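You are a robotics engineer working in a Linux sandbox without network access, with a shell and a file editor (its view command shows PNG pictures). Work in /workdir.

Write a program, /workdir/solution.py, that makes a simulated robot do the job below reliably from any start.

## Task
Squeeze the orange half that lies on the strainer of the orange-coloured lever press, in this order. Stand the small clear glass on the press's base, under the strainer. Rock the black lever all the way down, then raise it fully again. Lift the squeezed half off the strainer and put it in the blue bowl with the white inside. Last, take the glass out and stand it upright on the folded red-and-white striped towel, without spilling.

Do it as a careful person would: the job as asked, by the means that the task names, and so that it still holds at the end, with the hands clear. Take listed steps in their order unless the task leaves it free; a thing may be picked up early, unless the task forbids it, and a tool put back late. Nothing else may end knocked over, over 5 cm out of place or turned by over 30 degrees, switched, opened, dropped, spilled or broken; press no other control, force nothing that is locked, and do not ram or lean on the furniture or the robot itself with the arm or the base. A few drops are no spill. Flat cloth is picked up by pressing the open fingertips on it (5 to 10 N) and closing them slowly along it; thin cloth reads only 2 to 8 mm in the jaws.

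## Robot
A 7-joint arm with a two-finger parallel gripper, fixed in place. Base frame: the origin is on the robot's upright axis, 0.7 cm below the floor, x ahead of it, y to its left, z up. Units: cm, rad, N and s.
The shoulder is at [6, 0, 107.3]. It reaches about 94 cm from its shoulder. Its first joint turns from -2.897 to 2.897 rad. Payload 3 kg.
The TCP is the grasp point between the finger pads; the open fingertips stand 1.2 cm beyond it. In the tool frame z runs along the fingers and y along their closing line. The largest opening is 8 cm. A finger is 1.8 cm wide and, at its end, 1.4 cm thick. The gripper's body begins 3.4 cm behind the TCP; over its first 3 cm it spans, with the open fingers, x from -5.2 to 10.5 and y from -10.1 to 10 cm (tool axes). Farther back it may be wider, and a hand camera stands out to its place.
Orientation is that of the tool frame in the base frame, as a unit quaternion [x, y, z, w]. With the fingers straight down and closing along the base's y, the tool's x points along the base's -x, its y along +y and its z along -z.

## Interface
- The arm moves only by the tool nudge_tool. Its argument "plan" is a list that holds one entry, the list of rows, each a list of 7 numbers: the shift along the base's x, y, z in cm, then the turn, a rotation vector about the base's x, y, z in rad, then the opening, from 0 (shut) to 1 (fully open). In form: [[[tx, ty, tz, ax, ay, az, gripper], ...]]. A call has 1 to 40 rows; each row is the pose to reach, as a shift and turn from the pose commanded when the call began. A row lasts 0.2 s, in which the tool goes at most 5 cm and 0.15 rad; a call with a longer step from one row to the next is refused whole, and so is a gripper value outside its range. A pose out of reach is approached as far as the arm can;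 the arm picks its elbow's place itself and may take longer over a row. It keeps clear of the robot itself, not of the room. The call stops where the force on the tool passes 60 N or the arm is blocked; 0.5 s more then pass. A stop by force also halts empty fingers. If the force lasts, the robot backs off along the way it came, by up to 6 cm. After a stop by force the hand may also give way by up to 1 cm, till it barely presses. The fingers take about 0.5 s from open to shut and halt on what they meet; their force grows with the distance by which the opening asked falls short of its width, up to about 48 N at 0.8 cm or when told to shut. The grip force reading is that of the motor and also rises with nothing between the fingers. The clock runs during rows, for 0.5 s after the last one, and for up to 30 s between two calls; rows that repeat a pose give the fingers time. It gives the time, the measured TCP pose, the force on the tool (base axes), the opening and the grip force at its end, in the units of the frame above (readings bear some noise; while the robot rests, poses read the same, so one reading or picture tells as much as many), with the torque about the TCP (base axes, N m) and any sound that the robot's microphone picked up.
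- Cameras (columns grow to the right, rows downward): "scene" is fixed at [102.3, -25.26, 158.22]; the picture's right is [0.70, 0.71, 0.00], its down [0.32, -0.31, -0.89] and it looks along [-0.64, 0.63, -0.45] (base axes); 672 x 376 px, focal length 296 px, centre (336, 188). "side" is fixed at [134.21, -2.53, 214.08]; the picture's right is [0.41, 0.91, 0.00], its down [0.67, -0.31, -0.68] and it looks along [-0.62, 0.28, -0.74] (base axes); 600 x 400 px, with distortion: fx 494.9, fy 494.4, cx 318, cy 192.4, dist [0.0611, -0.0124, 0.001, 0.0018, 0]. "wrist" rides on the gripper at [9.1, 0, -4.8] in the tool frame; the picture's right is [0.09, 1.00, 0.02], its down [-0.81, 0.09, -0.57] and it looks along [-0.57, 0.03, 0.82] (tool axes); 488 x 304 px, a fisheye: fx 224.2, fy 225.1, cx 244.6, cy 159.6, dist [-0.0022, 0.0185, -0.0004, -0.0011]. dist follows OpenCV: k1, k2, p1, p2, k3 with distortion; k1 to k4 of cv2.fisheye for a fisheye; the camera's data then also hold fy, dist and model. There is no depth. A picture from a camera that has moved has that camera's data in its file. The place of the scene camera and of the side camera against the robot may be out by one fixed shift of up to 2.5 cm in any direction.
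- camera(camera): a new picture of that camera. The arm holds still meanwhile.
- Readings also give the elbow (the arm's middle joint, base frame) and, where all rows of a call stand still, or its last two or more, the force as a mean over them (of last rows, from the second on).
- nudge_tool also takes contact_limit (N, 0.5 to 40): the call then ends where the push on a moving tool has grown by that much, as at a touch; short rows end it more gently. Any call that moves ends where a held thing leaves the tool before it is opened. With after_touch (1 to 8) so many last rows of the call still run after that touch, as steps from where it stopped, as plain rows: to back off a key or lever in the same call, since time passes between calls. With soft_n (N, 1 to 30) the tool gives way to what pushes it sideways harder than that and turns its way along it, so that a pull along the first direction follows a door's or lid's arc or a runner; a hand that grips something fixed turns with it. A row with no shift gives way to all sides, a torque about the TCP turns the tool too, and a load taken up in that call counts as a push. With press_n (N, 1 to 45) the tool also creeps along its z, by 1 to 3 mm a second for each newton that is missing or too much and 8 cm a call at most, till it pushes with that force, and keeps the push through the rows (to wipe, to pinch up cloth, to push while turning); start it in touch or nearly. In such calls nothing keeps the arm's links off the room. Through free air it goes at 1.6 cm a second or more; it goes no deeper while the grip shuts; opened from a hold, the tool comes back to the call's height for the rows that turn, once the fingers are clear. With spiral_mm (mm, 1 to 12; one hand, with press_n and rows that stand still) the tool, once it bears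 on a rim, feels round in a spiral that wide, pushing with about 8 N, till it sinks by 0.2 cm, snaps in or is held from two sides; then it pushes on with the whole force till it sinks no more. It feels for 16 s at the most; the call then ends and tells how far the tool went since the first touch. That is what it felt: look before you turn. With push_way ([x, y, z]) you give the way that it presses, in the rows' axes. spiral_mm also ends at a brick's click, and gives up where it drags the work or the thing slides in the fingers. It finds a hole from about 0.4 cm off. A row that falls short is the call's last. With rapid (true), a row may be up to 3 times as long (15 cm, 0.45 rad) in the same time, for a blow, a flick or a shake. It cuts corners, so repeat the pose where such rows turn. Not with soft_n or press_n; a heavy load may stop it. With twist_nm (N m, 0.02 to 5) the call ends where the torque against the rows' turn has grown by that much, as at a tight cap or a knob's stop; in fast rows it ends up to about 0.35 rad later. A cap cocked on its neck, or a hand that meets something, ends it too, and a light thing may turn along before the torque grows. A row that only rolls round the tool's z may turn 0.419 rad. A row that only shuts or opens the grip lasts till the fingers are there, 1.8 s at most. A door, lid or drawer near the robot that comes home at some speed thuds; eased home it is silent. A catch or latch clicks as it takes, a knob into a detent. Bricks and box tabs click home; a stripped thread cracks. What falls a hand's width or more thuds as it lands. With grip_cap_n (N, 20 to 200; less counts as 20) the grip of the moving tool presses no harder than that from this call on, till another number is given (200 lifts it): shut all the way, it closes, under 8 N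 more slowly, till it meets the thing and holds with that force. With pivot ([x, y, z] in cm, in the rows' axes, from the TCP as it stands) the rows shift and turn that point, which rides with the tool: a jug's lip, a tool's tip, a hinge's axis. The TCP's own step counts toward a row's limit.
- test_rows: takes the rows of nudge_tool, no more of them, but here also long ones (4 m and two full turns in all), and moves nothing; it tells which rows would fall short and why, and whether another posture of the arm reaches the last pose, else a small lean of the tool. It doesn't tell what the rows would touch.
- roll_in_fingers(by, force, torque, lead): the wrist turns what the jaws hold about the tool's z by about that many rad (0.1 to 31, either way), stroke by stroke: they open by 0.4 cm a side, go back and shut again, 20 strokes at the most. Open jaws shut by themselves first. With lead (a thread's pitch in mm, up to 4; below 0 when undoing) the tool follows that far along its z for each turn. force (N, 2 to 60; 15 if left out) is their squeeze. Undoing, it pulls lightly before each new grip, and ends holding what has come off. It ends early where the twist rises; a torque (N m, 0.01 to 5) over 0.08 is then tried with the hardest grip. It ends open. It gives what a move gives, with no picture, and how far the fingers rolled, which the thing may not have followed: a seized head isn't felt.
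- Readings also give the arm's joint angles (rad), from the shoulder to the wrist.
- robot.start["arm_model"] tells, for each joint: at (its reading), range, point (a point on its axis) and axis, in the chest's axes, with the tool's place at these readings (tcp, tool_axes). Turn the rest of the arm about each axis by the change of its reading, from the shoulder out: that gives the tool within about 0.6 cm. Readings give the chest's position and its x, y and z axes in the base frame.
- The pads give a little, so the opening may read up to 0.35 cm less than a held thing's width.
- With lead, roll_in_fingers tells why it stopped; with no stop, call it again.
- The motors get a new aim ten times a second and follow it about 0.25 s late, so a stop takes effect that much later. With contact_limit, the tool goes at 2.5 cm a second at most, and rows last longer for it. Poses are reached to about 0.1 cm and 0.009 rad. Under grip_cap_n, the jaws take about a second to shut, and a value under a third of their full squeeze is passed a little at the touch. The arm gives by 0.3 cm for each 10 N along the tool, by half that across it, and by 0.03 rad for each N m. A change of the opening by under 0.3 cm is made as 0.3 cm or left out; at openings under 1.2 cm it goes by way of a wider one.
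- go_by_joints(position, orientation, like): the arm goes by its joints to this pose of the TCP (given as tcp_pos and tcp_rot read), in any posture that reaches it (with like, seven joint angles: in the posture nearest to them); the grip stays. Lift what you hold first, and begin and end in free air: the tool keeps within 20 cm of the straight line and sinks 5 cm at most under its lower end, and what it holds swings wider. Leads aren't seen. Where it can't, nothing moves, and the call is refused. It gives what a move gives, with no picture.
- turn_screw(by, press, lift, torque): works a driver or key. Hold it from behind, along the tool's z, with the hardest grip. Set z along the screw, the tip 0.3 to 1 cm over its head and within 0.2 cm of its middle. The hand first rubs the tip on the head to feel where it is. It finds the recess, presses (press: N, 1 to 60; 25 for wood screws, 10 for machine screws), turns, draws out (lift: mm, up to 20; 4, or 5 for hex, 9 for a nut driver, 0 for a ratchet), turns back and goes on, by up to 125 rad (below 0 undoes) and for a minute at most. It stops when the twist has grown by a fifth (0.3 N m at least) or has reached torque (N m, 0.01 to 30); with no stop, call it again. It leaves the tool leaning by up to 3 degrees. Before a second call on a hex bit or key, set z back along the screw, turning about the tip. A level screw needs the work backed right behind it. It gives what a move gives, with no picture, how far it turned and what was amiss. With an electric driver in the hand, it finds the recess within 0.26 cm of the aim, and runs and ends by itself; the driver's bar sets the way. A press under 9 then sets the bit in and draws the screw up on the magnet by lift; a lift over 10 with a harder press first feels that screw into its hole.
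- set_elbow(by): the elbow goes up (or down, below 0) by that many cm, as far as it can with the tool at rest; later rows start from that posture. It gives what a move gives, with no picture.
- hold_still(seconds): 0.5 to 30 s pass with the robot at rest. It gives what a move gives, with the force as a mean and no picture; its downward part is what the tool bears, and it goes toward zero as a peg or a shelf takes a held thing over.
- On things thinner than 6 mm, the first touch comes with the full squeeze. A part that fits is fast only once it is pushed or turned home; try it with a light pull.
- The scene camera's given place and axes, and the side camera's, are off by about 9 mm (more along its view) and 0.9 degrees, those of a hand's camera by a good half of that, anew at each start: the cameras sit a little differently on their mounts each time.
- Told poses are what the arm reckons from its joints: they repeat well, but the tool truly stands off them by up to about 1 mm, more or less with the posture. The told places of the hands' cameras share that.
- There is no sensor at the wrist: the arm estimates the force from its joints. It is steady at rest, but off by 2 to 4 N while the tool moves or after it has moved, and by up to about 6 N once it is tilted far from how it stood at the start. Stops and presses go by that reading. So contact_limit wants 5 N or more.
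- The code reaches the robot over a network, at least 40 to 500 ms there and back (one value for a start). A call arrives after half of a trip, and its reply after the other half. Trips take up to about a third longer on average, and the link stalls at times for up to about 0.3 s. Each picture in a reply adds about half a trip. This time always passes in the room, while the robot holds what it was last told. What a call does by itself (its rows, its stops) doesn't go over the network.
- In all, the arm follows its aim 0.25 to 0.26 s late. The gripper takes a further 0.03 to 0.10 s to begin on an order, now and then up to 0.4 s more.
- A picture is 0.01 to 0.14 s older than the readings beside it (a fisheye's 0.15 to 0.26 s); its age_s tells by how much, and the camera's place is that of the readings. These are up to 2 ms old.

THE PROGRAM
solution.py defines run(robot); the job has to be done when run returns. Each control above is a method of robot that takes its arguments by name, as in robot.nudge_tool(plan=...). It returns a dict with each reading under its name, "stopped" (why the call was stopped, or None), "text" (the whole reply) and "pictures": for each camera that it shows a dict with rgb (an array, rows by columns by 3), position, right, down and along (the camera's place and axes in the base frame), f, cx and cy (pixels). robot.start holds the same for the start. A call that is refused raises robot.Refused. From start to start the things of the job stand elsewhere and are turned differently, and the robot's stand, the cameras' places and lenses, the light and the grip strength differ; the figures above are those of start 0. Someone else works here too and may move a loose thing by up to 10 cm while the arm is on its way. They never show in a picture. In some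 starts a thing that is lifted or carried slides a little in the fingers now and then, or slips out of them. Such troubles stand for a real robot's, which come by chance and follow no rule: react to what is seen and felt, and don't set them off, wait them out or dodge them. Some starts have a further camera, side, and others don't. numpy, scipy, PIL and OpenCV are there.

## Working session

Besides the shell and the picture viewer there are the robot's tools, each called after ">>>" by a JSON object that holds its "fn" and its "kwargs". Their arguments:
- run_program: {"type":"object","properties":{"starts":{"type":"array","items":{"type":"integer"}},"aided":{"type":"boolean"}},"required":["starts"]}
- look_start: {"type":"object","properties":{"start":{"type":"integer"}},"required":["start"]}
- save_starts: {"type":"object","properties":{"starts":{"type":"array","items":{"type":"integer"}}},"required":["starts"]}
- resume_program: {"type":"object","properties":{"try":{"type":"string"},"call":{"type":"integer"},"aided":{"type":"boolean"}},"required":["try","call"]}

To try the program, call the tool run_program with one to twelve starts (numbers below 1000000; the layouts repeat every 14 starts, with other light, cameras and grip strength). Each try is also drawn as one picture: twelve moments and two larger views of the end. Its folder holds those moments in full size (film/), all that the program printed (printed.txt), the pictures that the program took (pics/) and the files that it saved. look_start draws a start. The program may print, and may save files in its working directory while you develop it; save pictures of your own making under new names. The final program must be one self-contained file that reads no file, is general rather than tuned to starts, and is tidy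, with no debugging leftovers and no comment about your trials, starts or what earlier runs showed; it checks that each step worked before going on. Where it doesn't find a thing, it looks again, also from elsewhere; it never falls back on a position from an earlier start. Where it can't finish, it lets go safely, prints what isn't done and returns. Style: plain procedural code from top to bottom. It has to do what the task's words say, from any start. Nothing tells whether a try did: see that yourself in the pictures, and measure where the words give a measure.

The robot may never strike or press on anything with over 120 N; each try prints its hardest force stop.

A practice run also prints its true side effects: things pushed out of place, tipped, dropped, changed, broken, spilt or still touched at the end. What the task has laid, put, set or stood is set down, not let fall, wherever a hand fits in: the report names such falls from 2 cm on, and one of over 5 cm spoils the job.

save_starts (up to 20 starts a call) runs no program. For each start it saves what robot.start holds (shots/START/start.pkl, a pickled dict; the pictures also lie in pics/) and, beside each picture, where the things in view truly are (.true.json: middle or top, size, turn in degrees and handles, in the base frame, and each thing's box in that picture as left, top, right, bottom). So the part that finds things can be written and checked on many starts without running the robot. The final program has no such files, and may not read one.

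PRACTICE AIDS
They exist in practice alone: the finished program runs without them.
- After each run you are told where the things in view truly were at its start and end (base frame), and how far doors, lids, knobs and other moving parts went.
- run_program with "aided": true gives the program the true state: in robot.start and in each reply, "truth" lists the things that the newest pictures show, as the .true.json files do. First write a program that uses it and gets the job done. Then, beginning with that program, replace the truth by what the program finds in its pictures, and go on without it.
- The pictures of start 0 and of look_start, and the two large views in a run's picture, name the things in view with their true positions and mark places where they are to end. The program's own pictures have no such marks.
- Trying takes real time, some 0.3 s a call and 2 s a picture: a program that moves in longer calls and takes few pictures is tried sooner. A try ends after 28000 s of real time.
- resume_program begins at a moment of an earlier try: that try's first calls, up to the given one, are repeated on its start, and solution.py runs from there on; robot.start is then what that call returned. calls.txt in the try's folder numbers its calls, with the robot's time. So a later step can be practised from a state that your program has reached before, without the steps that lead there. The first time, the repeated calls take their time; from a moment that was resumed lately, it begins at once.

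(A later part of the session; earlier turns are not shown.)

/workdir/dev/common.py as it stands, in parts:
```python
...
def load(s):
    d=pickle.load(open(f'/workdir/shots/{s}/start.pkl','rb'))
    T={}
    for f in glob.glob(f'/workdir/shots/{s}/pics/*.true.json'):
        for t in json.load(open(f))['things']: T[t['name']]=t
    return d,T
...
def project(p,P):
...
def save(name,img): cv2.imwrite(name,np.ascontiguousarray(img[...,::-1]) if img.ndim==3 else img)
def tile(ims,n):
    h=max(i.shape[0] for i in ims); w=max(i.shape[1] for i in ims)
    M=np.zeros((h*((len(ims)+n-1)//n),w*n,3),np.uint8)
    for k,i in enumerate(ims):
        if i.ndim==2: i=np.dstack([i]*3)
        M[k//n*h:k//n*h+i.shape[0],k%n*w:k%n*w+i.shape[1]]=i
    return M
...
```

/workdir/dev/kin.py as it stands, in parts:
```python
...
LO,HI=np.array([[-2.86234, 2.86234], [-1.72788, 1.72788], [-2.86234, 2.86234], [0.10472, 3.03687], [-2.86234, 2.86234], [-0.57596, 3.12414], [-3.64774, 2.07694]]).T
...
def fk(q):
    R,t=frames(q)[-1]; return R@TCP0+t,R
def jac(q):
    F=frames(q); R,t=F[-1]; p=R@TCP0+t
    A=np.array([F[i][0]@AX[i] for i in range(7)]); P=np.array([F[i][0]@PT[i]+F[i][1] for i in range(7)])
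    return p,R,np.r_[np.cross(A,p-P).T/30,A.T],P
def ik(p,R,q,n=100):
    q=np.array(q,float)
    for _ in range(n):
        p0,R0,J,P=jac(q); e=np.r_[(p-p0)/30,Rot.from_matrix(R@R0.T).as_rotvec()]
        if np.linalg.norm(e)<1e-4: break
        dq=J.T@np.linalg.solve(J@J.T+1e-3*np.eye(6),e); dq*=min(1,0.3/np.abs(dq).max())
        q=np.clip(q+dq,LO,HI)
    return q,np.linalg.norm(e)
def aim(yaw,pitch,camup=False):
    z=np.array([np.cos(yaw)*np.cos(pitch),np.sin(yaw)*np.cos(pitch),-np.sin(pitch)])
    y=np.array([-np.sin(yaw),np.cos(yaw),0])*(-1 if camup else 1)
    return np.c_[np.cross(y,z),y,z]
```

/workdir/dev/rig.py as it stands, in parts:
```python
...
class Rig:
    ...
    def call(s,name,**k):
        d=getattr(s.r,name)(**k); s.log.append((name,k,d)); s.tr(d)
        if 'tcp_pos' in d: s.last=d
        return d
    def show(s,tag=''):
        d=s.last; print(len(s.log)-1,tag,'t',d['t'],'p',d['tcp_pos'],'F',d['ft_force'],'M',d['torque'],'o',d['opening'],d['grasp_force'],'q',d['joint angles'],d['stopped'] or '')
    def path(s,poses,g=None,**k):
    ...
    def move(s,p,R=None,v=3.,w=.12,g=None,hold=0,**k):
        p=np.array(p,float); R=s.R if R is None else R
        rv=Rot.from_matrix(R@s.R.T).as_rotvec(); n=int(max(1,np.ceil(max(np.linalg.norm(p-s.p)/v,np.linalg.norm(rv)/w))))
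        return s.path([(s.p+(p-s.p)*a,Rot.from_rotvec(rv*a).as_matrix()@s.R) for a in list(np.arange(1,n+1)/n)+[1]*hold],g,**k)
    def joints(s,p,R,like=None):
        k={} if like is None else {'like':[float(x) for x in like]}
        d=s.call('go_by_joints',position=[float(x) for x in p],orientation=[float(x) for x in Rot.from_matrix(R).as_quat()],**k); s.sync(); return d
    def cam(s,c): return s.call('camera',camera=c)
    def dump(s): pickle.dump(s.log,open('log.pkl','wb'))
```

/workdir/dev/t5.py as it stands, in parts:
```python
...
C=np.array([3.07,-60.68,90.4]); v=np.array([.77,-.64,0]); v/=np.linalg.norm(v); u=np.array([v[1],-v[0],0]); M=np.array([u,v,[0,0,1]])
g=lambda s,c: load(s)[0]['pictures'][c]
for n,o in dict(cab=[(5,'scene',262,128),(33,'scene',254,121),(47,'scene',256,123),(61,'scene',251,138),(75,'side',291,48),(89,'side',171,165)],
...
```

View /workdir/dev/z.png

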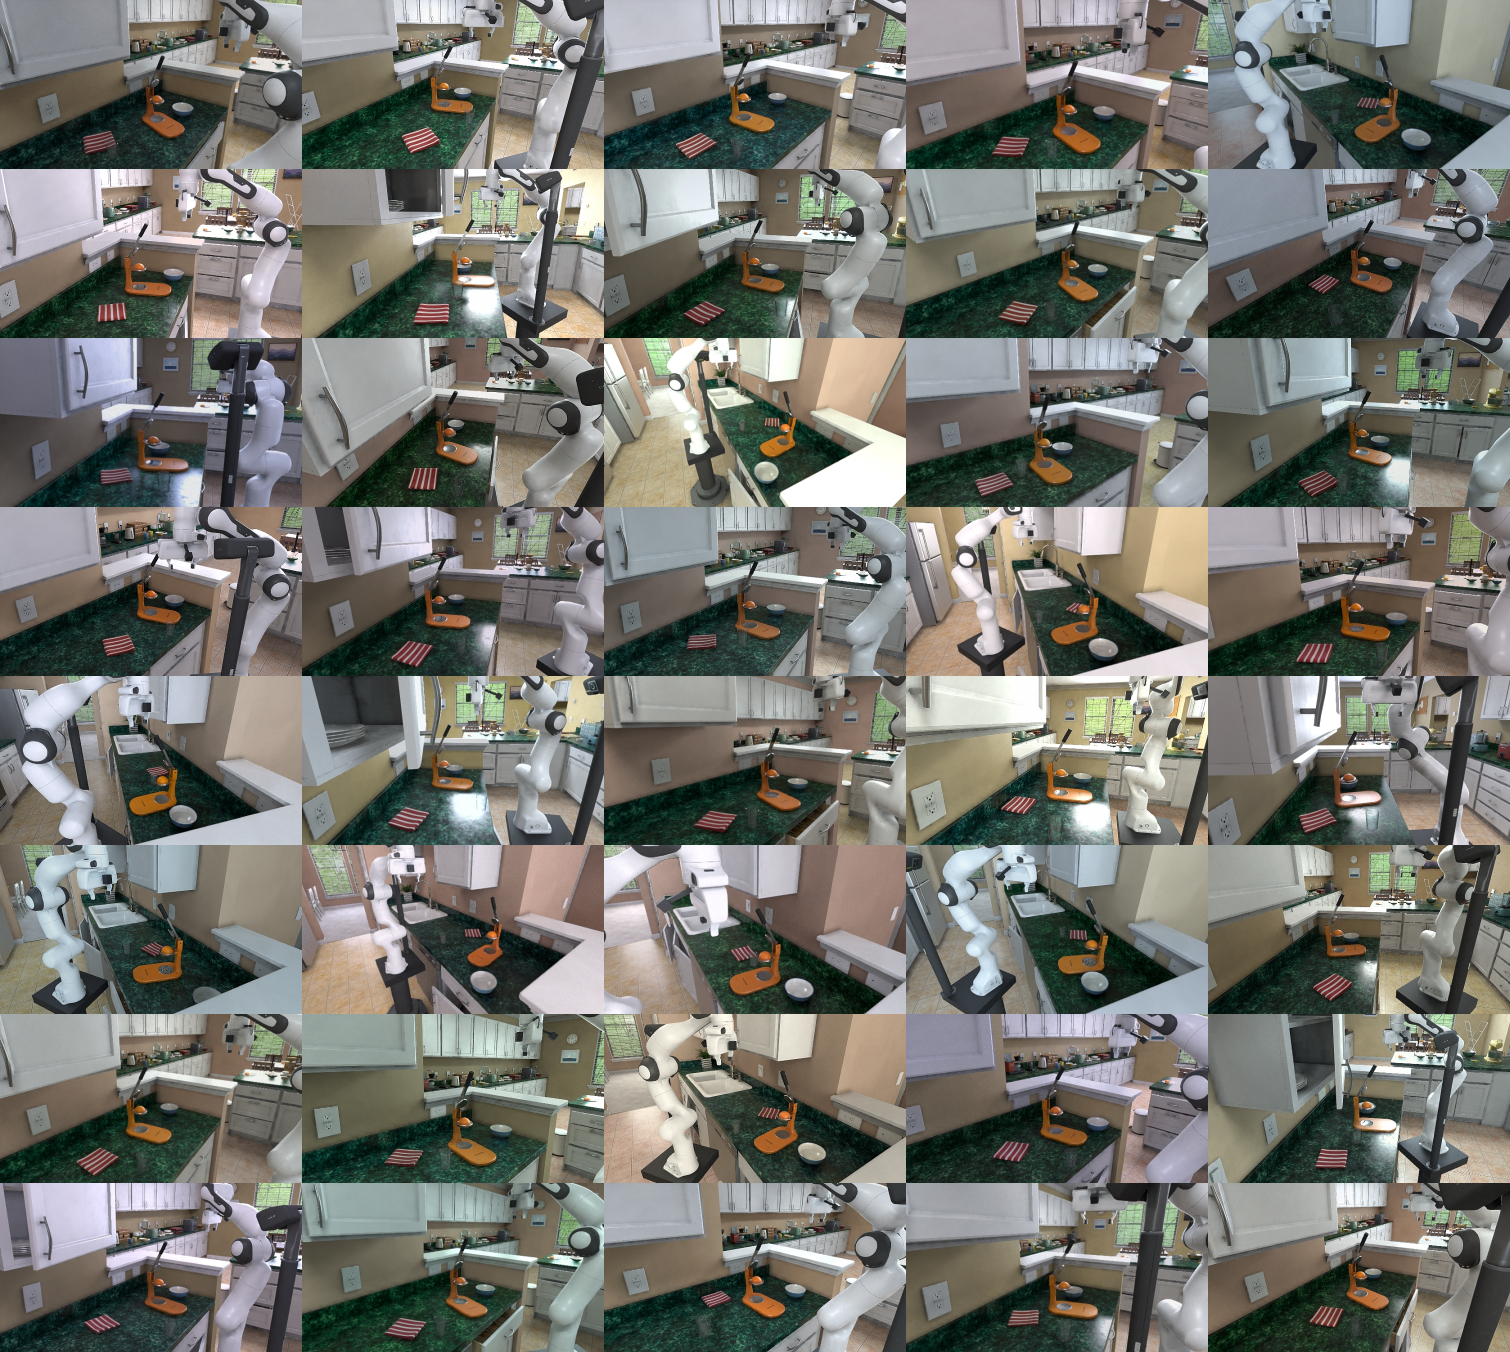

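```bash
cd /workdir/dev; cat > t6.py <<'E'
from common import *
from kin import *
import sys
L=pickle.load(open(sys.argv[1]+'/log.pkl','rb'))
prev=L[0][2]
for i,(n,k,d) in enumerate(L[1:],1):
    if n=='nudge_tool' and not d['stopped']:
        q=np.array(prev['joint angles']); p0,R0=fk(q); q0=q
        for row in k['plan'][0]:
            q,e=ik(p0+row[:3],Rot.from_rotvec(row[3:6]).as_matrix()@R0,q)
        if np.abs(q-q0).max()>0.15: print(i,len(k['plan'][0]),round(d['t']-prev['t'],1),np.array(d['joint angles']),'obs-pred',np.array(d['joint angles'])-q)
    if 'tcp_pos' in d: prev=d
E
python3 t6.py ../runs/002_start5
cat > t7.py <<'E'
from common import *
from kin import *
rng=np.random.default_rng(0)
for dist in (31,45,60,75,89):
  for dy in (0,20,45,70,100):
    p=np.array([6+dist,0,98]); R=aim(np.radians(dy),np.radians(12),True); sols=[]
    for k in range(60):
        q,e=ik(p,R,rng.uniform(LO,HI),60)
        if e<1e-3:
            P=jac(q)[3]
            if P[5,2]>91+9 and P[3,2]>107 and abs(q[0])<1.8: sols.append((np.minimum(q-LO,HI-q).min(),q,P[5,2]-91,P[3,2]-91))
    sols.sort(key=lambda s:-s[0])
    print(dist,dy,len(sols),*[np.round(x,2) for s in sols[:1] for x in s])
E
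python3 t7.py
```

```text
1 8 2.5 [-0.92 -0.14  0.15  1.43  0.02  1.85  0.09] obs-pred [ 0.03  0.   -0.02 -0.01 -0.01  0.    0.01]
3 7 3.1 [-0.89 -0.15  0.12  1.98  0.02  1.32  0.08] obs-pred [ 0.03  0.   -0.03 -0.   -0.    0.    0.  ]
5 4 2.6 [-0.92 -0.37  0.18  2.59  0.04  0.57  0.09] obs-pred [-0.04 -0.    0.04  0.    0.03 -0.   -0.02]
7 7 3.4 [-0.96  0.13  0.61  1.99 -0.49  1.    1.54] obs-pred [ 0.07 -0.01 -0.07  0.    0.01 -0.01 -0.01]
13 14 4.6 [-1.31  0.17  0.87  1.77 -0.15  1.35 -0.07] obs-pred [ 0.03 -0.01 -0.04 -0.    0.01  0.   -0.02]
15 4 2.6 [-1.33 -0.27  0.85  2.33  0.3   0.83 -0.33] obs-pred [-0.01 -0.    0.01  0.    0.   -0.    0.01]
31 0 0
31 20 1 0.0 [ 0.56 -1.35 -1.65  3.03  2.86  0.1  -1.33] 13.38 22.65
31 45 0
31 70 12 0.19 [ 1.21  0.72 -1.86  2.84  1.45  2.14  0.33] 19.44 41.64
31 100 12 0.5 [ 0.91  0.3  -1.47  2.54  0.95  1.95  0.26] 19.63 46.19
45 0 0
45 20 14 0.25 [ 0.98 -0.52 -1.22  2.79  2.53  0.66 -0.12] 19.85 45.14
45 45 18 0.32 [ 1.04 -0.49 -1.37  2.72  1.72  0.75  0.39] 19.25 44.96
45 70 10 0.53 [ 0.37  0.12 -0.81  2.51  1.43  1.51  0.54] 18.68 47.01
45 100 18 0.89 [ 0.24  0.41 -0.7   2.14  1.1   1.93  0.45] 19.04 42.84
60 0 0
60 20 14 0.32 [-0.72  0.2   0.64  2.36  2.54  0.77  0.24] 19.67 45.98
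60 45 20 0.78 [-1.32  0.58  1.19  2.26  1.7   0.65  0.48] 18.95 41.14
60 70 12 0.99 [ 0.02  0.43 -0.37  2.05  1.55  1.51  0.7 ] 17.9 41.92
60 100 9 1.06 [-0.29  0.67 -0.06  1.61  1.1   1.82  0.75] 17.62 36.06
75 0 0
75 20 13 0.41 [-0.69  0.68  0.75  1.75  2.45  0.43  0.11] 19.86 37.05
75 45 10 1.09 [-0.4   0.61  0.29  1.73  1.77  0.86  0.75] 17.57 37.62
75 70 13 0.95 [-0.32  0.78  0.1   1.44  1.4   1.32  0.95] 16.32 32.93
75 100 0
89 0 4 0.04 [-0.57  1.33  1.04  0.96 -2.83  0.25 -1.31] 13.54 19.77
89 20 11 0.72 [-0.04  0.98  0.06  1.05  2.14  0.4   0.83] 17.1 26.92
89 45 8 0.65 [-0.11  1.08 -0.    0.94  1.67  0.88  1.16] 14.73 23.89
89 70 0
89 100 0
```

```bash
cd /workdir/dev; cat > /workdir/solution.py <<'E'
import sys,os
sys.path.insert(0,'/workdir/dev')
from rig import *
D=np.radians
def best(p,R,q0):
    q,e=ik(p,R,q0,200); print('ik',q,e); return q
def run(robot):
    r=Rig(robot)
    try:
        st=r.T['citrus press stand']; S=np.array(st['top']); ax=r.T['citrus press lever']['axis']; a=np.arctan2(ax[1],ax[0])+np.pi/2
        v=np.array([np.cos(a),np.sin(a),0]); u=np.array([v[1],-v[0],0]); Z=np.array([0,0,1.])
        g=r.T['juice glass']; G=np.array([*g['centre'][:2],g['foot_top_z'][1]-2]); h=g['size'][2]-2
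        yaw=np.arctan2(G[1],G[0]-6)-D(40); R=aim(yaw,D(10),True); f=np.array([np.cos(yaw),np.sin(yaw),0])
        p=G-10*f+14*Z
        r.joints(p,R,best(p,R,[0,0.2,-.3,2.2,-1.9,.9,-.5])); r.show('hover'); print(r.last['text'])
        r.cam('wrist')
        r.move(G-7*f+1*Z); r.show(); r.cam('wrist')
        r.move(G-.5*f,v=1,contact_limit=8); r.show('at');r.cam('wrist');r.cam('scene')
        r.move(r.p,g=0,hold=2); r.show('grip')
        r.move(r.p+3.5*Z,v=1,hold=3); r.show('lift'); r.cam('wrist'); print(r.T['juice glass'])
        yaw=np.arctan2(S[1],S[0]-6)-D(35); R=aim(yaw,D(10),True); f=np.array([np.cos(yaw),np.sin(yaw),0])
        r.move(S-12*f+(h+1.2)*Z,R,v=1.5); r.show(); r.cam('wrist');print(r.T['juice glass'])
        r.move(S-.5*f+(h+1.)*Z,R,v=1,contact_limit=8); r.show('in'); r.cam('wrist');r.cam('scene');print(r.T['juice glass'])
        r.move(r.p-1.6*Z,v=.15,contact_limit=5); r.show('down')
        r.move(r.p,g=1,hold=2); r.show('open'); r.cam('wrist');print(r.T['juice glass'])
        r.move(r.p-11*f,v=1); r.show();r.cam('wrist');print(r.T['juice glass'],r.T['orange half'])
        r.move(r.p-8*f+10*Z); r.show()
        PV=np.array(r.T['citrus press lever']['pivot'])
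        hp=lambda th,rad=24.5: PV+rad*(-v*np.cos(th)+Z*np.sin(th))
        R=aim(a,D(70)); p=hp(D(62))-7*R[:,2]
        r.joints(p-10*v,R,best(p-10*v,R,[a,0,0,1.5,0,1.5,0])); r.show('lever hover')
        r.move(p); r.cam('wrist'); r.move(hp(D(62)),v=1,contact_limit=8); r.show(); r.cam('wrist');r.cam('scene')
        r.move(r.p,g=0,hold=2); r.show('grip')
        def arc(t0,t1,pit,step=2):
            n=int(abs(t1-t0)/step)
            r.path([(hp(D(t)),aim(a,D(pit(t)))) for t in np.linspace(t0,t1,n+1)[1:]]); r.show(f'arc {t1}'); r.cam('scene'); print('   now',r.T['citrus press lever']['now'],r.T['orange half']['size'])
        arc(62,46,lambda t:t+8); arc(46,30,lambda t:t+8)
        r.move(r.p,g=.5,hold=5); r.show('open'); r.cam('scene'); print('   now',r.T['citrus press lever']['now'])
        r.move(r.p,aim(a,D(80))); r.show(); r.cam('scene'); print('   now',r.T['citrus press lever']['now'])
        r.move(r.p,g=0,hold=2); r.show('grip')
        for t0,t1 in [(30,20),(20,15),(15,10),(10,6),(6,3),(3,0),(0,-2),(-2,-4)]: arc(t0,t1,lambda t:t+50,1)
        r.cam('wrist')
    finally: r.dump()
E
```

```text
(no output)
```

>>> {"fn": "run_program", "kwargs": {"starts": [5], "aided": true}}

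```text
start 5: the program ran to its end; ended at 91 s after 54 calls; force stops 0; side effects: none; picture: runs/005_start5/film.png
truly, at the start (base frame, cm): juice glass middle [63.2, -27.0, 94.9], turned -125.0 degrees; citrus press stand top [55.2, -48.7, 92.4], turned -139.0 degrees; citrus press lever middle [55.9, -49.6, 123.2], turned to -62.0 degrees (shut -62.0, open 0.0); orange half middle [55.4, -49.0, 107.4], turned -49.0 degrees; cereal bowl middle [31.2, -69.9, 93.4], turned 70.0 degrees; folded tea towel middle [86.0, -33.7, 91.3], turned -92.0 degrees
truly, at the end (base frame, cm): juice glass middle [55.2, -48.8, 96.9], turned -139.0 degrees; citrus press stand top [55.2, -48.7, 92.4], turned -139.0 degrees; citrus press lever middle [55.9, -49.6, 123.2], turned to -62.0 degrees (shut -62.0, open 0.0); orange half middle [55.4, -49.0, 107.4], turned -49.0 degrees; cereal bowl middle [31.2, -69.9, 93.4], turned 70.0 degrees; folded tea towel middle [86.0, -33.7, 91.3], turned -92.0 degrees; citrus press middle [51.4, -44.4, 101.8], turned -139.0 degrees; flatware drawer middle [46.1, -45.6, 73.2], slid to 0.0 (shut 0.0, open 44.0)
truly, parts that move: citrus press lever turns from -62 (shut) to 0 (open) degrees: -62 at the start, -62 to -30.4 on the way, -62 at the end; flatware drawer slides from 0 (shut) to 440 (open) mm: 0 at the start, 0 to 0 on the way, 0 at the end
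ged by as much as was asked; the commanded pose now lies on the row's line, as far along as the tool got
28 grip t 53.3 p [52.66, -45.89, 133.63] F [1.6, 3.2, 1.3] M [-0.39, -0.07, 0.09] o 2.59 34.0 q [-0.738, 0.152, -0.035, 1.299, -0.024, 1.342, 0.08] 
29 arc 46 t 55.8 p [49.02, -41.7, 129.66] F [7.0, 2.1, 7.0] M [-0.52, 0.13, -0.21] o 2.59 33.5 q [-0.733, -0.216, -0.024, 1.972, -0.089, 0.747, 0.134] 
   now -46.3 [7.2, 7.2, 3.5]
31 arc 30 t 59.2 p [46.26, -38.52, 124.34] F [4.6, 3.4, 10.7] M [-0.41, 0.4, -0.23] o 2.59 34.3 q [-0.813, -0.38, 0.03, 2.409, -0.223, 0.201, 0.264] 
   now -30.4 [7.2, 7.2, 3.5]
33 open t 63.2 p [46.21, -38.5, 124.41] F [1.7, -1.0, 1.4] M [-0.04, 0.41, 0.17] o 3.99 0.0 q [-0.81, -0.384, 0.03, 2.405, -0.22, 0.215, 0.262] 
   now -62.0
35  t 66.3 p [46.27, -38.63, 123.86] F [-0.7, -0.8, -1.1] M [0.08, 0.15, 0.08] o 3.99 0.0 q [-0.7, -0.122, -0.058, 1.829, -0.021, 1.257, 0.096] 
   now -62.0
37 grip t 69.0 p [46.26, -38.61, 123.85] F [-0.1, -0.7, -0.5] M [0.07, 0.2, 0.06] o 0.0 26.3 q [-0.7, -0.124, -0.058, 1.829, -0.021, 1.258, 0.096] 
38 arc 20 t 72.0 p [45.03, -37.32, 120.0] F [1.1, 0.1, 0.0] M [-0.01, 0.29, 0.03] o 0.0 27.2 q [-0.698, -0.271, -0.051, 2.142, -0.059, 0.92, 0.126] 
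   now -62.0 [7.2, 7.2, 3.5]
40 arc 15 t 74.8 p [44.64, -36.82, 117.93] F [0.4, -0.8, 0.3] M [0.13, 0.14, 0.18] o 0.0 26.2 q [-0.702, -0.316, -0.049, 2.274, -0.077, 0.752, 0.141] 
   now -62.0 [7.2, 7.2, 3.5]
42 arc 10 t 77.5 p [44.34, -36.44, 115.82] F [0.6, 1.8, 1.4] M [-0.1, 0.13, 0.09] o 0.0 26.9 q [-0.71, -0.346, -0.042, 2.396, -0.106, 0.569, 0.169] 
   now -62.0 [7.2, 7.2, 3.5]
44 arc 6 t 80.0 p [44.18, -36.33, 114.11] F [1.7, 0.2, 2.1] M [0.0, 0.3, 0.09] o 0.0 26.6 q [-0.731, -0.349, -0.028, 2.478, -0.147, 0.424, 0.201] 
   now -62.0 [7.2, 7.2, 3.5]
46 arc 3 t 82.6 p [44.09, -36.21, 112.82] F [0.1, 0.8, -0.5] M [-0.1, 0.26, 0.18] o 0.0 25.8 q [-0.747, -0.344, -0.021, 2.538, -0.169, 0.304, 0.222] 
   now -62.0 [7.2, 7.2, 3.5]
48 arc 0 t 85.0 p [44.09, -36.15, 111.59] F [2.5, -0.8, 2.4] M [0.25, 0.4, 0.08] o 0.0 26.7 q [-0.784, -0.328, 0.005, 2.585, -0.213, 0.19, 0.264] 
   now -62.0 [7.2, 7.2, 3.5]
50 arc -2 t 87.2 p [44.12, -36.16, 110.73] F [1.0, 0.2, 1.6] M [0.08, 0.33, 0.14] o 0.0 27.0 q [-0.819, -0.312, 0.03, 2.613, -0.246, 0.112, 0.293] 
   now -62.0 [7.2, 7.2, 3.5]
52 arc -4 t 89.4 p [44.17, -36.23, 109.87] F [0.8, -0.7, 0.8] M [0.06, 0.34, 0.17] o 0.0 26.5 q [-0.883, -0.291, 0.082, 2.632, -0.295, 0.037, 0.34] 
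   now -62.0 [7.2, 7.2, 3.5]
```

```bash
cd /workdir/dev; head -48 ../runs/005_start5/printed.txt | cut -c1-420 | grep -v '^chest\|^tcp\|^ft\|^torque\|^grasp_'; python3 t6.py ../runs/005_start5 | head; cat > pics.py <<'E'
from common import *
import sys
L=pickle.load(open(glob.glob('/workdir/runs/'+sys.argv[1]+'*')[0]+'/log.pkl','rb'))
ims=[]
sel=[int(x) for x in sys.argv[3:]]
for i,(n,k,d) in enumerate(L):
    if n=='camera' and (not sel or i in sel):
        for c,p in d['pictures'].items():
            im=p['rgb'].copy()
            if c!='wrist':
                uv=project(p,np.array([tcp]))[0]; x=int(np.clip(uv[0]-81,0,im.shape[1]-163)); y=int(np.clip(uv[1]-55,0,im.shape[0]-101)); im=cv2.resize(im[y:y+101,x:x+163],(488,304),interpolation=cv2.INTER_CUBIC)
            cv2.putText(im,str(i),(5,20),0,0.7,(255,255,0),2); ims.append(im)
    if 'tcp_pos' in d: tcp=d['tcp_pos']
save('/workdir/dev/z.png',tile(ims,int(sys.argv[2])))
E
python3 pics.py 005 3 2 4 6 7 12 14 15 18 20 24 26 27
```

```text
ik [ 0.15 -0.12 -0.22  2.4  -1.79  1.1  -0.85] 6.286936967524381e-06
1 hover t 3.5 p [59.05, -17.92, 111.28] F [1.5, 1.4, 2.9] M [0.02, 0.29, 0.23] o 8.0 0.0 q [0.077, -0.112, -0.15, 2.398, -1.792, 1.093, -0.846] 
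t: 3.5
opening: 8.0
joint angles: [0.077, -0.112, -0.15, 2.398, -1.792, 1.093, -0.846]
elbow: [10.69, -0.9, 139.6]
3  t 6.3 p [60.22, -20.65, 98.34] F [2.3, -0.2, 3.0] M [0.01, 0.3, 0.16] o 8.0 0.1 q [0.124, 0.204, -0.253, 2.354, -1.932, 1.089, -0.531] 
5 at t 10.5 p [62.92, -26.52, 97.32] F [1.8, -0.4, 2.7] M [-0.11, 0.26, 0.28] o 8.0 0.0 q [0.045, 0.319, -0.3, 2.217, -2.016, 0.986, -0.51] 
8 grip t 13.9 p [62.93, -26.53, 97.33] F [1.9, -0.5, 3.4] M [-0.11, 0.29, 0.27] o 6.22 33.5 q [0.044, 0.319, -0.3, 2.217, -2.016, 0.986, -0.51] 
9 lift t 16.3 p [62.9, -26.52, 100.8] F [0.5, -0.2, -1.1] M [-0.22, 0.13, 0.44] o 6.22 34.0 q [0.045, 0.241, -0.307, 2.227, -1.995, 0.967, -0.585] 
{'name': 'juice glass', 'centre': [63.1, -27.0, 98.4], 'size': [6.5, 6.2, 8.9], 'yaw': -125.0, 'tilt': 0, 'foot_top_z': [93.9, 102.8]}
11  t 20.0 p [53.02, -36.88, 100.5] F [2.0, 0.1, -1.4] M [-0.24, 0.24, 0.06] o 6.22 34.3 q [-0.056, 0.187, -0.41, 2.321, -1.974, 1.0, -0.56] 
{'name': 'juice glass', 'centre': [53.1, -37.4, 98.1], 'size': [6.5, 6.2, 8.9], 'yaw': -139.0, 'tilt': 0, 'foot_top_z': [93.6, 102.5]}
13 in t 26.4 p [55.06, -48.17, 100.24] F [0.2, 1.8, 0.9] M [-0.13, 0.18, 0.28] o 6.22 33.6 q [-0.209, 0.403, -0.471, 2.032, -2.065, 0.787, -0.536] 
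{'name': 'juice glass', 'centre': [55.2, -48.7, 97.9], 'size': [6.5, 6.2, 8.9], 'yaw': -139.0, 'tilt': 0, 'foot_top_z': [93.4, 102.3]}
16 down t 30.7 p [55.08, -48.22, 99.32] F [3.2, -1.9, 2.3] M [-0.16, 0.2, 0.07] o 6.22 34.2 q [-0.211, 0.424, -0.468, 2.028, -2.072, 0.794, -0.515] stopped in row 9: the force on the tool changed by as much as was asked; the commanded pose now lies on the row's line, as far along as the tool got
17 open t 32.6 p [55.08, -48.22, 99.32] F [3.2, -1.9, 2.4] M [-0.13, 0.18, 0.08] o 8.0 0.1 q [-0.211, 0.424, -0.468, 2.028, -2.072, 0.794, -0.515] 
{'name': 'juice glass', 'centre': [55.2, -48.8, 96.9], 'size': [6.5, 6.2, 8.9], 'yaw': -139.0, 'tilt': 0, 'foot_top_z': [92.5, 101.3]}
19  t 36.6 p [53.11, -37.37, 99.3] F [3.6, -1.4, 1.9] M [-0.24, 0.15, -0.03] o 8.0 0.1 q [-0.061, 0.225, -0.414, 2.307, -1.986, 0.995, -0.531] 
{'name': 'juice glass', 'centre': [55.2, -48.8, 96.9], 'size': [6.5, 6.2, 8.9], 'yaw': -139.0, 'tilt': 0, 'foot_top_z': [92.5, 101.3]} {'name': 'orange half', 'centre': [55.4, -49.0, 107.4], 'size': [7.2, 7.2, 3.5], 'yaw': -49.0, 'tilt': 0, 'foot_top_z': [105.6, 109.1]}
21  t 39.5 p [51.65, -29.5, 109.25] F [2.2, -0.3, 2.0] M [-0.14, 0.34, 0.18] o 8.0 0.1 q [0.03, -0.127, -0.335, 2.459, -1.812, 1.127, -0.805] 
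ik [-0.81 -0.19  0.05  1.54 -0.02  1.44  0.09] 6.185699764184163e-06
22 lever hover t 43.2 p [44.53, -36.63, 139.82] F [1.0, -0.3, -0.3] M [0.02, 0.15, 0.07] o 8.0 0.1 q [-0.738, -0.19, -0.005, 1.543, -0.04, 1.442, 0.103] 
25  t 49.8 p [52.62, -45.92, 133.63] F [-0.1, 1.6, 1.3] M [-0.2, 0.14, 0.06] o 8.0 0.2 q [-0.738, 0.154, -0.035, 1.299, -0.024, 1.342, 0.08] stopped in row 8: the force on the tool changed by as much as was asked; the commanded pose now lies on the row's line, as far along as the tool got
28 grip t 53.3 p [52.66, -45.89, 133.63] F [1.6, 3.2, 1.3] M [-0.39, -0.07, 0.09] o 2.59 34.0 q [-0.738, 0.152, -0.035, 1.299, -0.024, 1.342, 0.08] 
29 arc 46 t 55.8 p [49.02, -41.7, 129.66] F [7.0, 2.1, 7.0] M [-0.52, 0.13, -0.21] o 2.59 33.5 q [-0.733, -0.216, -0.024, 1.972, -0.089, 0.747, 0.134] 
   now -46.3 [7.2, 7.2, 3.5]
31 arc 30 t 59.2 p [46.26, -38.52, 124.34] F [4.6, 3.4, 10.7] M [-0.41, 0.4, -0.23] o 2.59 34.3 q [-0.813, -0.38, 0.03, 2.409, -0.223, 0.201, 0.264] 
   now -30.4 [7.2, 7.2, 3.5]
33 open t 63.2 p [46.21, -38.5, 124.41] F [1.7, -1.0, 1.4] M [-0.04, 0.41, 0.17] o 3.99 0.0 q [-0.81, -0.384, 0.03, 2.405, -0.22, 0.215, 0.262] 
   now -62.0
35  t 66.3 p [46.27, -38.63, 123.86] F [-0.7, -0.8, -1.1] M [0.08, 0.15, 0.08] o 3.99 0.0 q [-0.7, -0.122, -0.058, 1.829, -0.021, 1.257, 0.096] 
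   now -62.0
37 grip t 69.0 p [46.26, -38.61, 123.85] F [-0.1, -0.7, -0.5] M [0.07, 0.2, 0.06] o 0.0 26.3 q [-0.7, -0.124, -0.058, 1.829, -0.021, 1.258, 0.096] 
38 arc 20 t 72.0 p [45.03, -37.32, 120.0] F [1.1, 0.1, 0.0] M [-0.01, 0.29, 0.03] o 0.0 27.2 q [-0.698, -0.271, -0.051, 2.142, -0.059, 0.92, 0.126] 
   now -62.0 [7.2, 7.2, 3.5]
40 arc 15 t 74.8 p [44.64, -36.82, 117.93] F [0.4, -0.8, 0.3] M [0.13, 0.14, 0.18] o 0.0 26.2 q [-0.702, -0.316, -0.049, 2.274, -0.077, 0.752, 0.141] 
   now -62.0 [7.2, 7.2, 3.5]
42 arc 10 t 77.5 p [44.34, -36.44, 115.82] F [0.6, 1.8, 1.4] M [-0.1, 0.13, 0.09] o 0.0 26.9 q [-0.71, -0.346, -0.042, 2.396, -0.106, 0.569, 0.169] 
   now -62.0 [7.2, 7.2, 3.5]
44 arc 6 t 80.0 p [44.18, -36.33, 114.11] F [1.7, 0.2, 2.1] M [0.0, 0.3, 0.09] o 0.0 26.6 q [-0.731, -0.349, -0.028, 2.478, -0.147, 0.424, 0.201] 
3 5 2.8 [ 0.12  0.2  -0.25  2.35 -1.93  1.09 -0.53] obs-pred [ 0.07  0.   -0.08  0.    0.01 -0.01  0.01]
13 12 6.4 [-0.21  0.4  -0.47  2.03 -2.06  0.79 -0.54] obs-pred [-0.  0.  0.  0.  0.  0. -0.]
19 12 4.0 [-0.06  0.23 -0.41  2.31 -1.99  0.99 -0.53] obs-pred [ 0. -0. -0.  0. -0.  0.  0.]
21 5 2.9 [ 0.03 -0.13 -0.34  2.46 -1.81  1.13 -0.81] obs-pred [-0.01 -0.    0.01  0.    0.   -0.01 -0.01]
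23 4 1.8 [-0.74  0.17 -0.03  1.1  -0.03  1.52  0.08] obs-pred [ 0.01  0.   -0.01 -0.    0.    0.   -0.  ]
29 8 2.5 [-0.73 -0.22 -0.02  1.97 -0.09  0.75  0.13] obs-pred [ 0.   -0.01  0.    0.   -0.01 -0.01  0.  ]
31 8 3.4 [-0.81 -0.38  0.03  2.41 -0.22  0.2   0.26] obs-pred [ 0.   -0.   -0.   -0.    0.01  0.01 -0.01]
35 7 3.1 [-0.7  -0.12 -0.06  1.83 -0.02  1.26  0.1 ] obs-pred [ 0.    0.   -0.01  0.01  0.   -0.02 -0.  ]
38 10 3.0 [-0.7  -0.27 -0.05  2.14 -0.06  0.92  0.13] obs-pred [ 0.  0. -0. -0. -0.  0.  0.]
40 5 2.8 [-0.7  -0.32 -0.05  2.27 -0.08  0.75  0.14] obs-pred [ 0.  0. -0. -0.  0.  0. -0.]
```

View /workdir/dev/z.png

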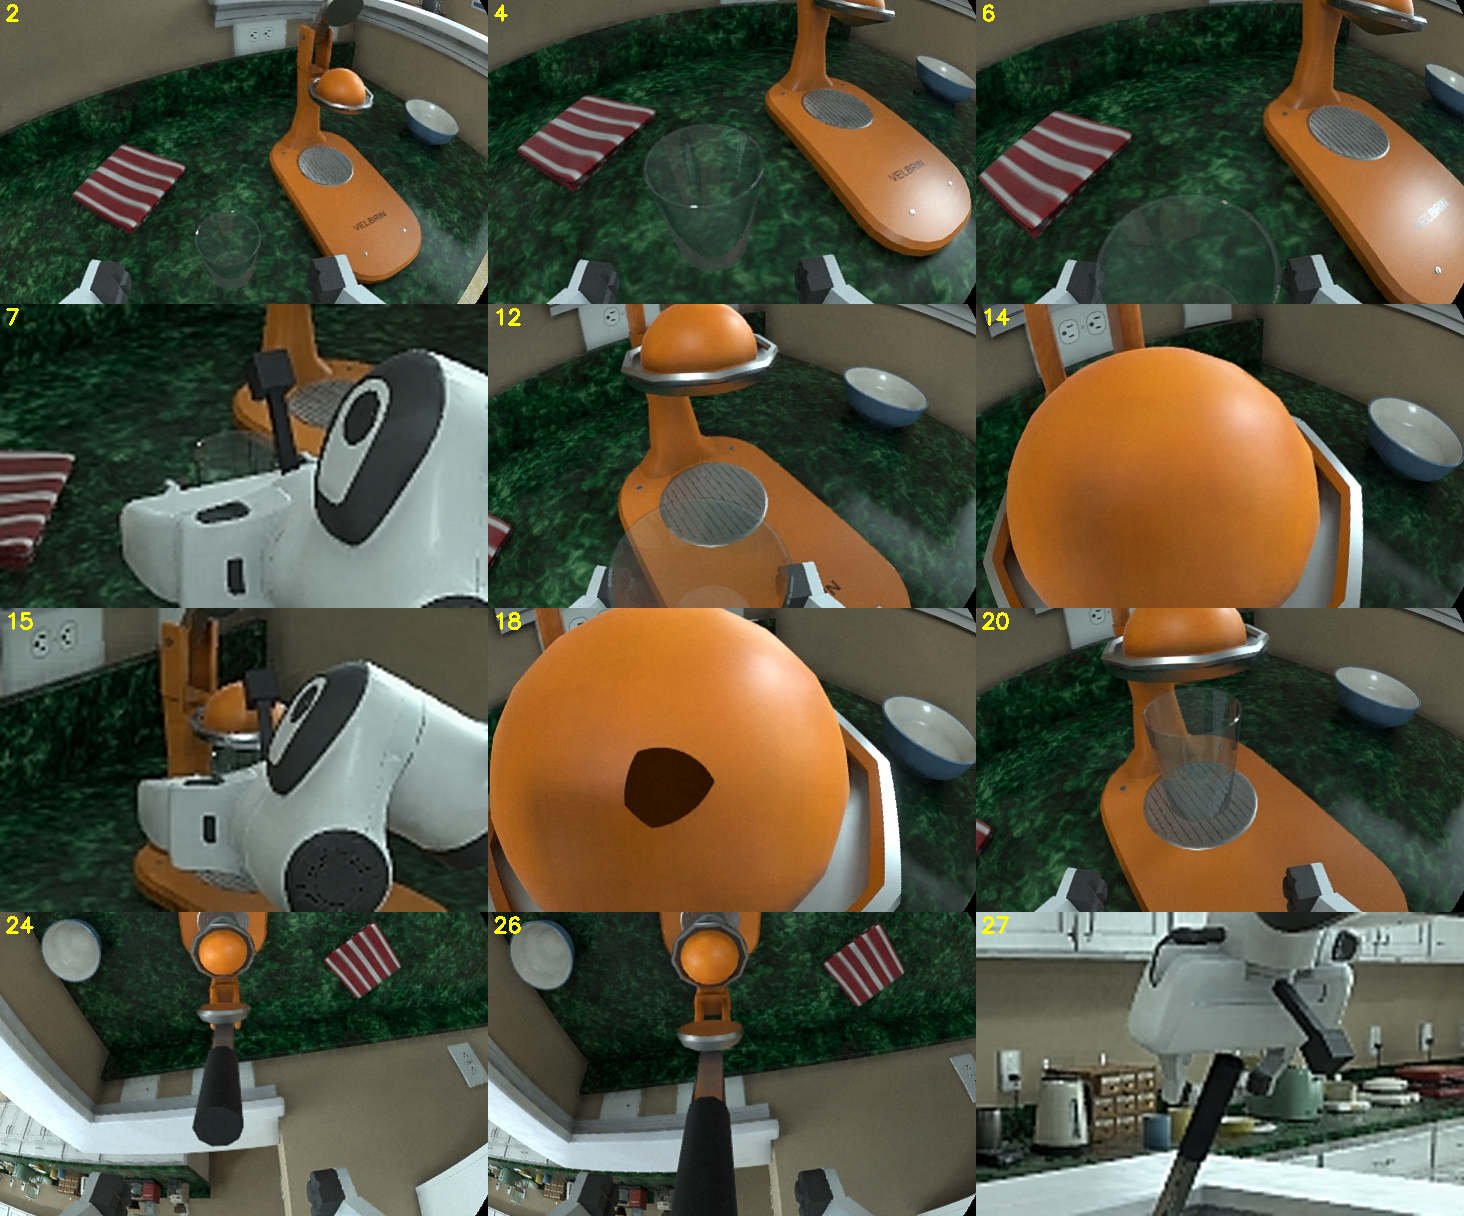

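```bash
cd /workdir/dev; cat > /workdir/solution.py <<'E'
import sys,os
sys.path.insert(0,'/workdir/dev')
from rig import *
D=np.radians
def run(robot):
    r=Rig(robot)
    try:
        r.cam('scene'); r.g=0
        st=r.T['citrus press stand']; S=np.array(st['top']); ax=r.T['citrus press lever']['axis']; a=np.arctan2(ax[1],ax[0])+np.pi/2
        v=np.array([np.cos(a),np.sin(a),0]); u=np.array([v[1],-v[0],0]); Z=np.array([0,0,1.])
        PV=np.array(r.T['citrus press lever']['pivot'])
        hp=lambda th,rad=24.9: PV+rad*(-v*np.cos(th)+Z*np.sin(th))
        def arc(t0,t1,pit,step=2):
            n=int(abs(t1-t0)/step)
            r.path([(hp(D(t)),aim(a,D(pit(t)))) for t in np.linspace(t0,t1,n+1)[1:]]); d=r.last; r.cam('scene'); F=np.array(d['ft_force']); q=np.array(d['tcp_pos'])-PV
            print(len(r.log)-1,t1,'tcp',round(np.degrees(np.arctan2(q[2],-q@v)),1),'F',np.array([F@u,F@v,F[2]]),'M',round(np.array(d['torque'])@u,2),d['opening'],'now',r.T['citrus press lever']['now'],r.T['orange half']['foot_top_z'],d['stopped'],[l for l in d['text'].split('\n') if 'sound' in l or 'heard' in l])
        ts=[62,46,30,20,15,12,9,6,4,2,0,-1,-2,-3,-4,-5,-6,-7,-8]
        for t0,t1 in zip(ts,ts[1:]):
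            arc(t0,t1,lambda t:70,1)
            if r.last['stopped']: break
        r.cam('wrist'); r.call('hold_still',seconds=4); r.show(); r.cam('scene')
        ts=[t1,4,15,30,46,58,62]
        for t0,t1 in zip(ts,ts[1:]): arc(t0,t1,lambda t:70,1)
        r.move(r.p,g=.7,hold=2); r.move(r.p-7*r.R[:,2]); r.move(r.p-12*v); r.move(S-16*v+27*Z,aim(a,D(60))); r.cam('wrist'); r.cam('scene'); r.cam('side'); print(r.T['orange half'],r.T['juice glass'])
    finally: r.dump()
E
```

```text
(no output)
```

>>> {"fn": "resume_program", "kwargs": {"try": "005_start5", "call": 28, "aided": true}}

```text
start 5: the program ran to its end; ended at 140 s after 59 calls; force stops 2, the hardest at 64 N; side effects: none; picture: runs/006_start5/film.png
truly, at the start (base frame, cm): juice glass middle [63.2, -27.0, 94.9], turned -125.0 degrees; citrus press stand top [55.2, -48.7, 92.4], turned -139.0 degrees; citrus press lever middle [55.9, -49.6, 123.2], turned to -62.0 degrees (shut -62.0, open 0.0); orange half middle [55.4, -49.0, 107.4], turned -49.0 degrees; cereal bowl middle [31.2, -69.9, 93.4], turned 70.0 degrees; folded tea towel middle [86.0, -33.7, 91.3], turned -92.0 degrees
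truly, at the end (base frame, cm): juice glass middle [55.2, -48.8, 96.9], turned -139.0 degrees; citrus press stand top [55.2, -48.7, 92.4], turned -139.0 degrees; citrus press lever middle [55.9, -49.6, 123.2], turned to -62.0 degrees (shut -62.0, open 0.0); orange half middle [55.4, -49.0, 107.4], turned -49.0 degrees; cereal bowl middle [31.2, -69.9, 93.4], turned 70.0 degrees; folded tea towel middle [86.0, -33.7, 91.3], turned -92.0 degrees; citrus press middle [51.4, -44.4, 101.8], turned -139.0 degrees
truly, parts that move: citrus press lever turns from -62 (shut) to 0 (open) degrees: -62 at the start, -62 to 0 on the way, -62 at the end; flatware drawer slides from 0 (shut) to 440 (open) mm: 0 at the start, 0 to 0 on the way, 0 at the end
1] None []
7 20 tcp 20.9 F [-4.95 13.15  6.  ] M 0.22 2.59 now -20.2 [105.6, 109.1] None []
9 15 tcp 16.1 F [-5.68 12.46  4.9 ] M 0.29 2.59 now -15.5 [105.6, 109.1] None []
11 12 tcp 13.2 F [-4.07 11.57  8.3 ] M 0.27 2.59 now -12.5 [105.6, 109.1] None []
13 9 tcp 10.3 F [-4.96  9.96  8.7 ] M 0.42 2.59 now -9.6 [105.6, 109.1] None []
15 6 tcp 7.3 F [-3.57 11.53  9.1 ] M 0.22 2.59 now -6.7 [105.6, 109.1] None []
17 4 tcp 5.6 F [-5.04  9.1   8.6 ] M 0.33 2.59 now -4.9 [105.6, 109.1] None []
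19 2 tcp 3.5 F [-4.78  9.4  11.  ] M 0.24 2.58 now -2.8 [105.6, 109.1] None ['heard: thud']
21 0 tcp 1.5 F [-4.05  6.9  10.  ] M 0.27 2.59 now -0.8 [105.6, 109.1] None []
23 -1 tcp 0.7 F [-5.61  9.07 12.9 ] M 0.09 2.58 now -0.1 [105.6, 109.1] None []
25 -2 tcp 0.6 F [-3.38  6.3  18.2 ] M -0.14 2.58 now 0.0 [105.6, 109.1] None []
27 -3 tcp 0.6 F [-4.05  5.69 27.3 ] M -0.16 2.58 now 0.0 [105.6, 109.1] None []
29 -4 tcp 0.6 F [-3.95  5.35 34.8 ] M -0.56 2.58 now 0.0 [105.6, 109.1] None []
31 -5 tcp 0.5 F [-4.99  1.59 41.9 ] M -0.46 2.58 now 0.0 [105.6, 109.1] None []
33 -6 tcp 0.5 F [-4.4   1.21 49.6 ] M -0.74 2.58 now 0.0 [105.6, 109.1] None []
35 -7 tcp 0.5 F [-4.66  0.91 56.  ] M -0.62 2.58 now 0.0 [105.6, 109.1] None []
37 -8 tcp 1.2 F [-1.7 -4.5  9. ] M -0.18 2.59 now -0.8 [105.6, 109.1] stopped in row 1: the force on the tool passed its limit at 64 N (the readings are from after the stop); the commanded pose is now the measured one []
39  t 105.9 p [44.04, -36.02, 112.14] F [-1.1, 3.4, 9.6] M [-0.16, 0.42, -0.23] o 2.58 33.5 q [-0.705, -0.284, -0.047, 2.375, -0.068, 0.663, 0.148] 
42 4 tcp 0.8 F [-2.55 -4.41  7.6 ] M -0.23 2.58 now -0.7 [105.6, 109.1] stopped in row 3: the force on the tool passed its limit at 61 N (the readings are from after the stop); the commanded pose is now the measured one []
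44 15 tcp 14.6 F [-4.06  3.71  3.5 ] M -0.7 2.59 now -14.4 [105.6, 109.1] None []
46 30 tcp 29.6 F [-3.94  0.67  1.7 ] M -0.55 2.59 now -29.8 [105.6, 109.1] None []
48 46 tcp 45.1 F [-3.01 -5.08  1.6 ] M -1.81 2.59 now -45.4 [105.6, 109.1] None []
50 58 tcp 57.4 F [-1.65 -6.27  2.9 ] M -1.57 2.6 now -57.3 [105.6, 109.1] None []
52 62 tcp 61.4 F [-1.22 -5.32  4.7 ] M -1.34 2.6 now -61.4 [105.6, 109.1] None []
{'name': 'orange half', 'centre': [55.4, -49.0, 107.4], 'size': [7.2, 7.2, 3.5], 'yaw': -49.0, 'tilt': 0, 'foot_top_z': [105.6, 109.1]} {'name': 'juice glass', 'centre': [55.2, -48.8, 96.9], 'size': [6.5, 6.2, 8.9], 'yaw': -139.0, 'tilt': 0, 'foot_top_z': [92.5, 101.3]}
```

```bash
cd /workdir/dev; head -3 ../runs/006_start5/printed.txt | cut -c1-200; python3 pics.py 006 3 5 13 21 35 38 53 57 58 59
```

```text
3 46 tcp 46.4 F [-4.06  8.1   2.1 ] M 0.25 2.59 now -46.1 [105.6, 109.1] None []
5 30 tcp 30.7 F [-5.07  9.53  5.7 ] M 0.19 2.59 now -30.2 [105.6, 109.1] None []
7 20 tcp 20.9 F [-4.95 13.15  6.  ] M 0.22 2.59 now -20.2 [105.6, 109.1] None []
```

View /workdir/dev/z.png

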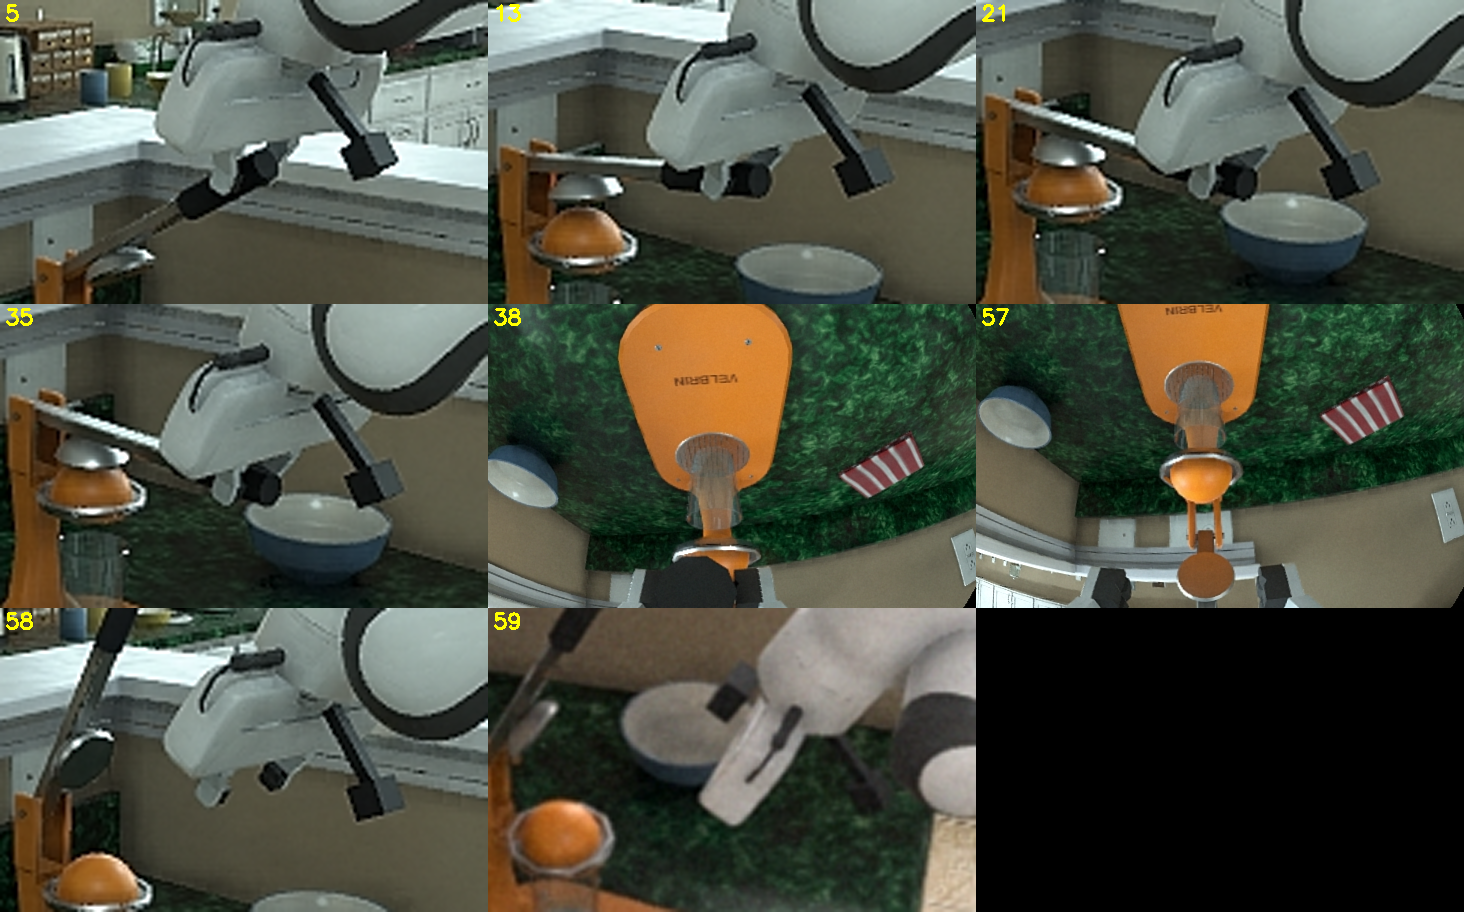

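```bash
cd /workdir/dev; cat > /workdir/solution.py <<'E'
import sys,os
sys.path.insert(0,'/workdir/dev')
from rig import *
D=np.radians
def run(robot):
    r=Rig(robot)
    try:
        r.cam('scene'); r.g=1
        st=r.T['citrus press stand']; S=np.array(st['top']); ax=r.T['citrus press lever']['axis']; a=np.arctan2(ax[1],ax[0])+np.pi/2
        v=np.array([np.cos(a),np.sin(a),0]); u=np.array([v[1],-v[0],0]); Z=np.array([0,0,1.]); M=np.array([u,v,Z])
        def rep(tag):
            d=r.last; r.cam('scene'); o=r.T['orange half']
            print(len(r.log)-1,tag,M@(d['tcp_pos']-S),M@d['ft_force'],d['opening'],d['grasp_force'],M@(o['centre']-S),o['tilt'],(d['stopped'] or '')[:60])
        O=S+.35*v
        r.move(O-9*v+18*Z,aim(a,D(45))); r.cam('wrist'); rep('pre')
        r.move(O+17.5*Z,v=1,contact_limit=6); rep('over')
        r.move(O+13*Z,v=.15,contact_limit=5); r.cam('wrist'); rep('down')
        r.move(r.p+.2*Z,v=.15); rep('up')
        r.move(r.p,g=0,hold=6,grip_cap_n=20); r.cam('wrist'); rep('grip')
        r.move(r.p+2*Z,v=.5,hold=2); rep('lift')
        r.move(r.p-10*v,v=1,hold=2); r.cam('wrist'); rep('out')
    finally: r.dump()
E
```

```text
(no output)
```

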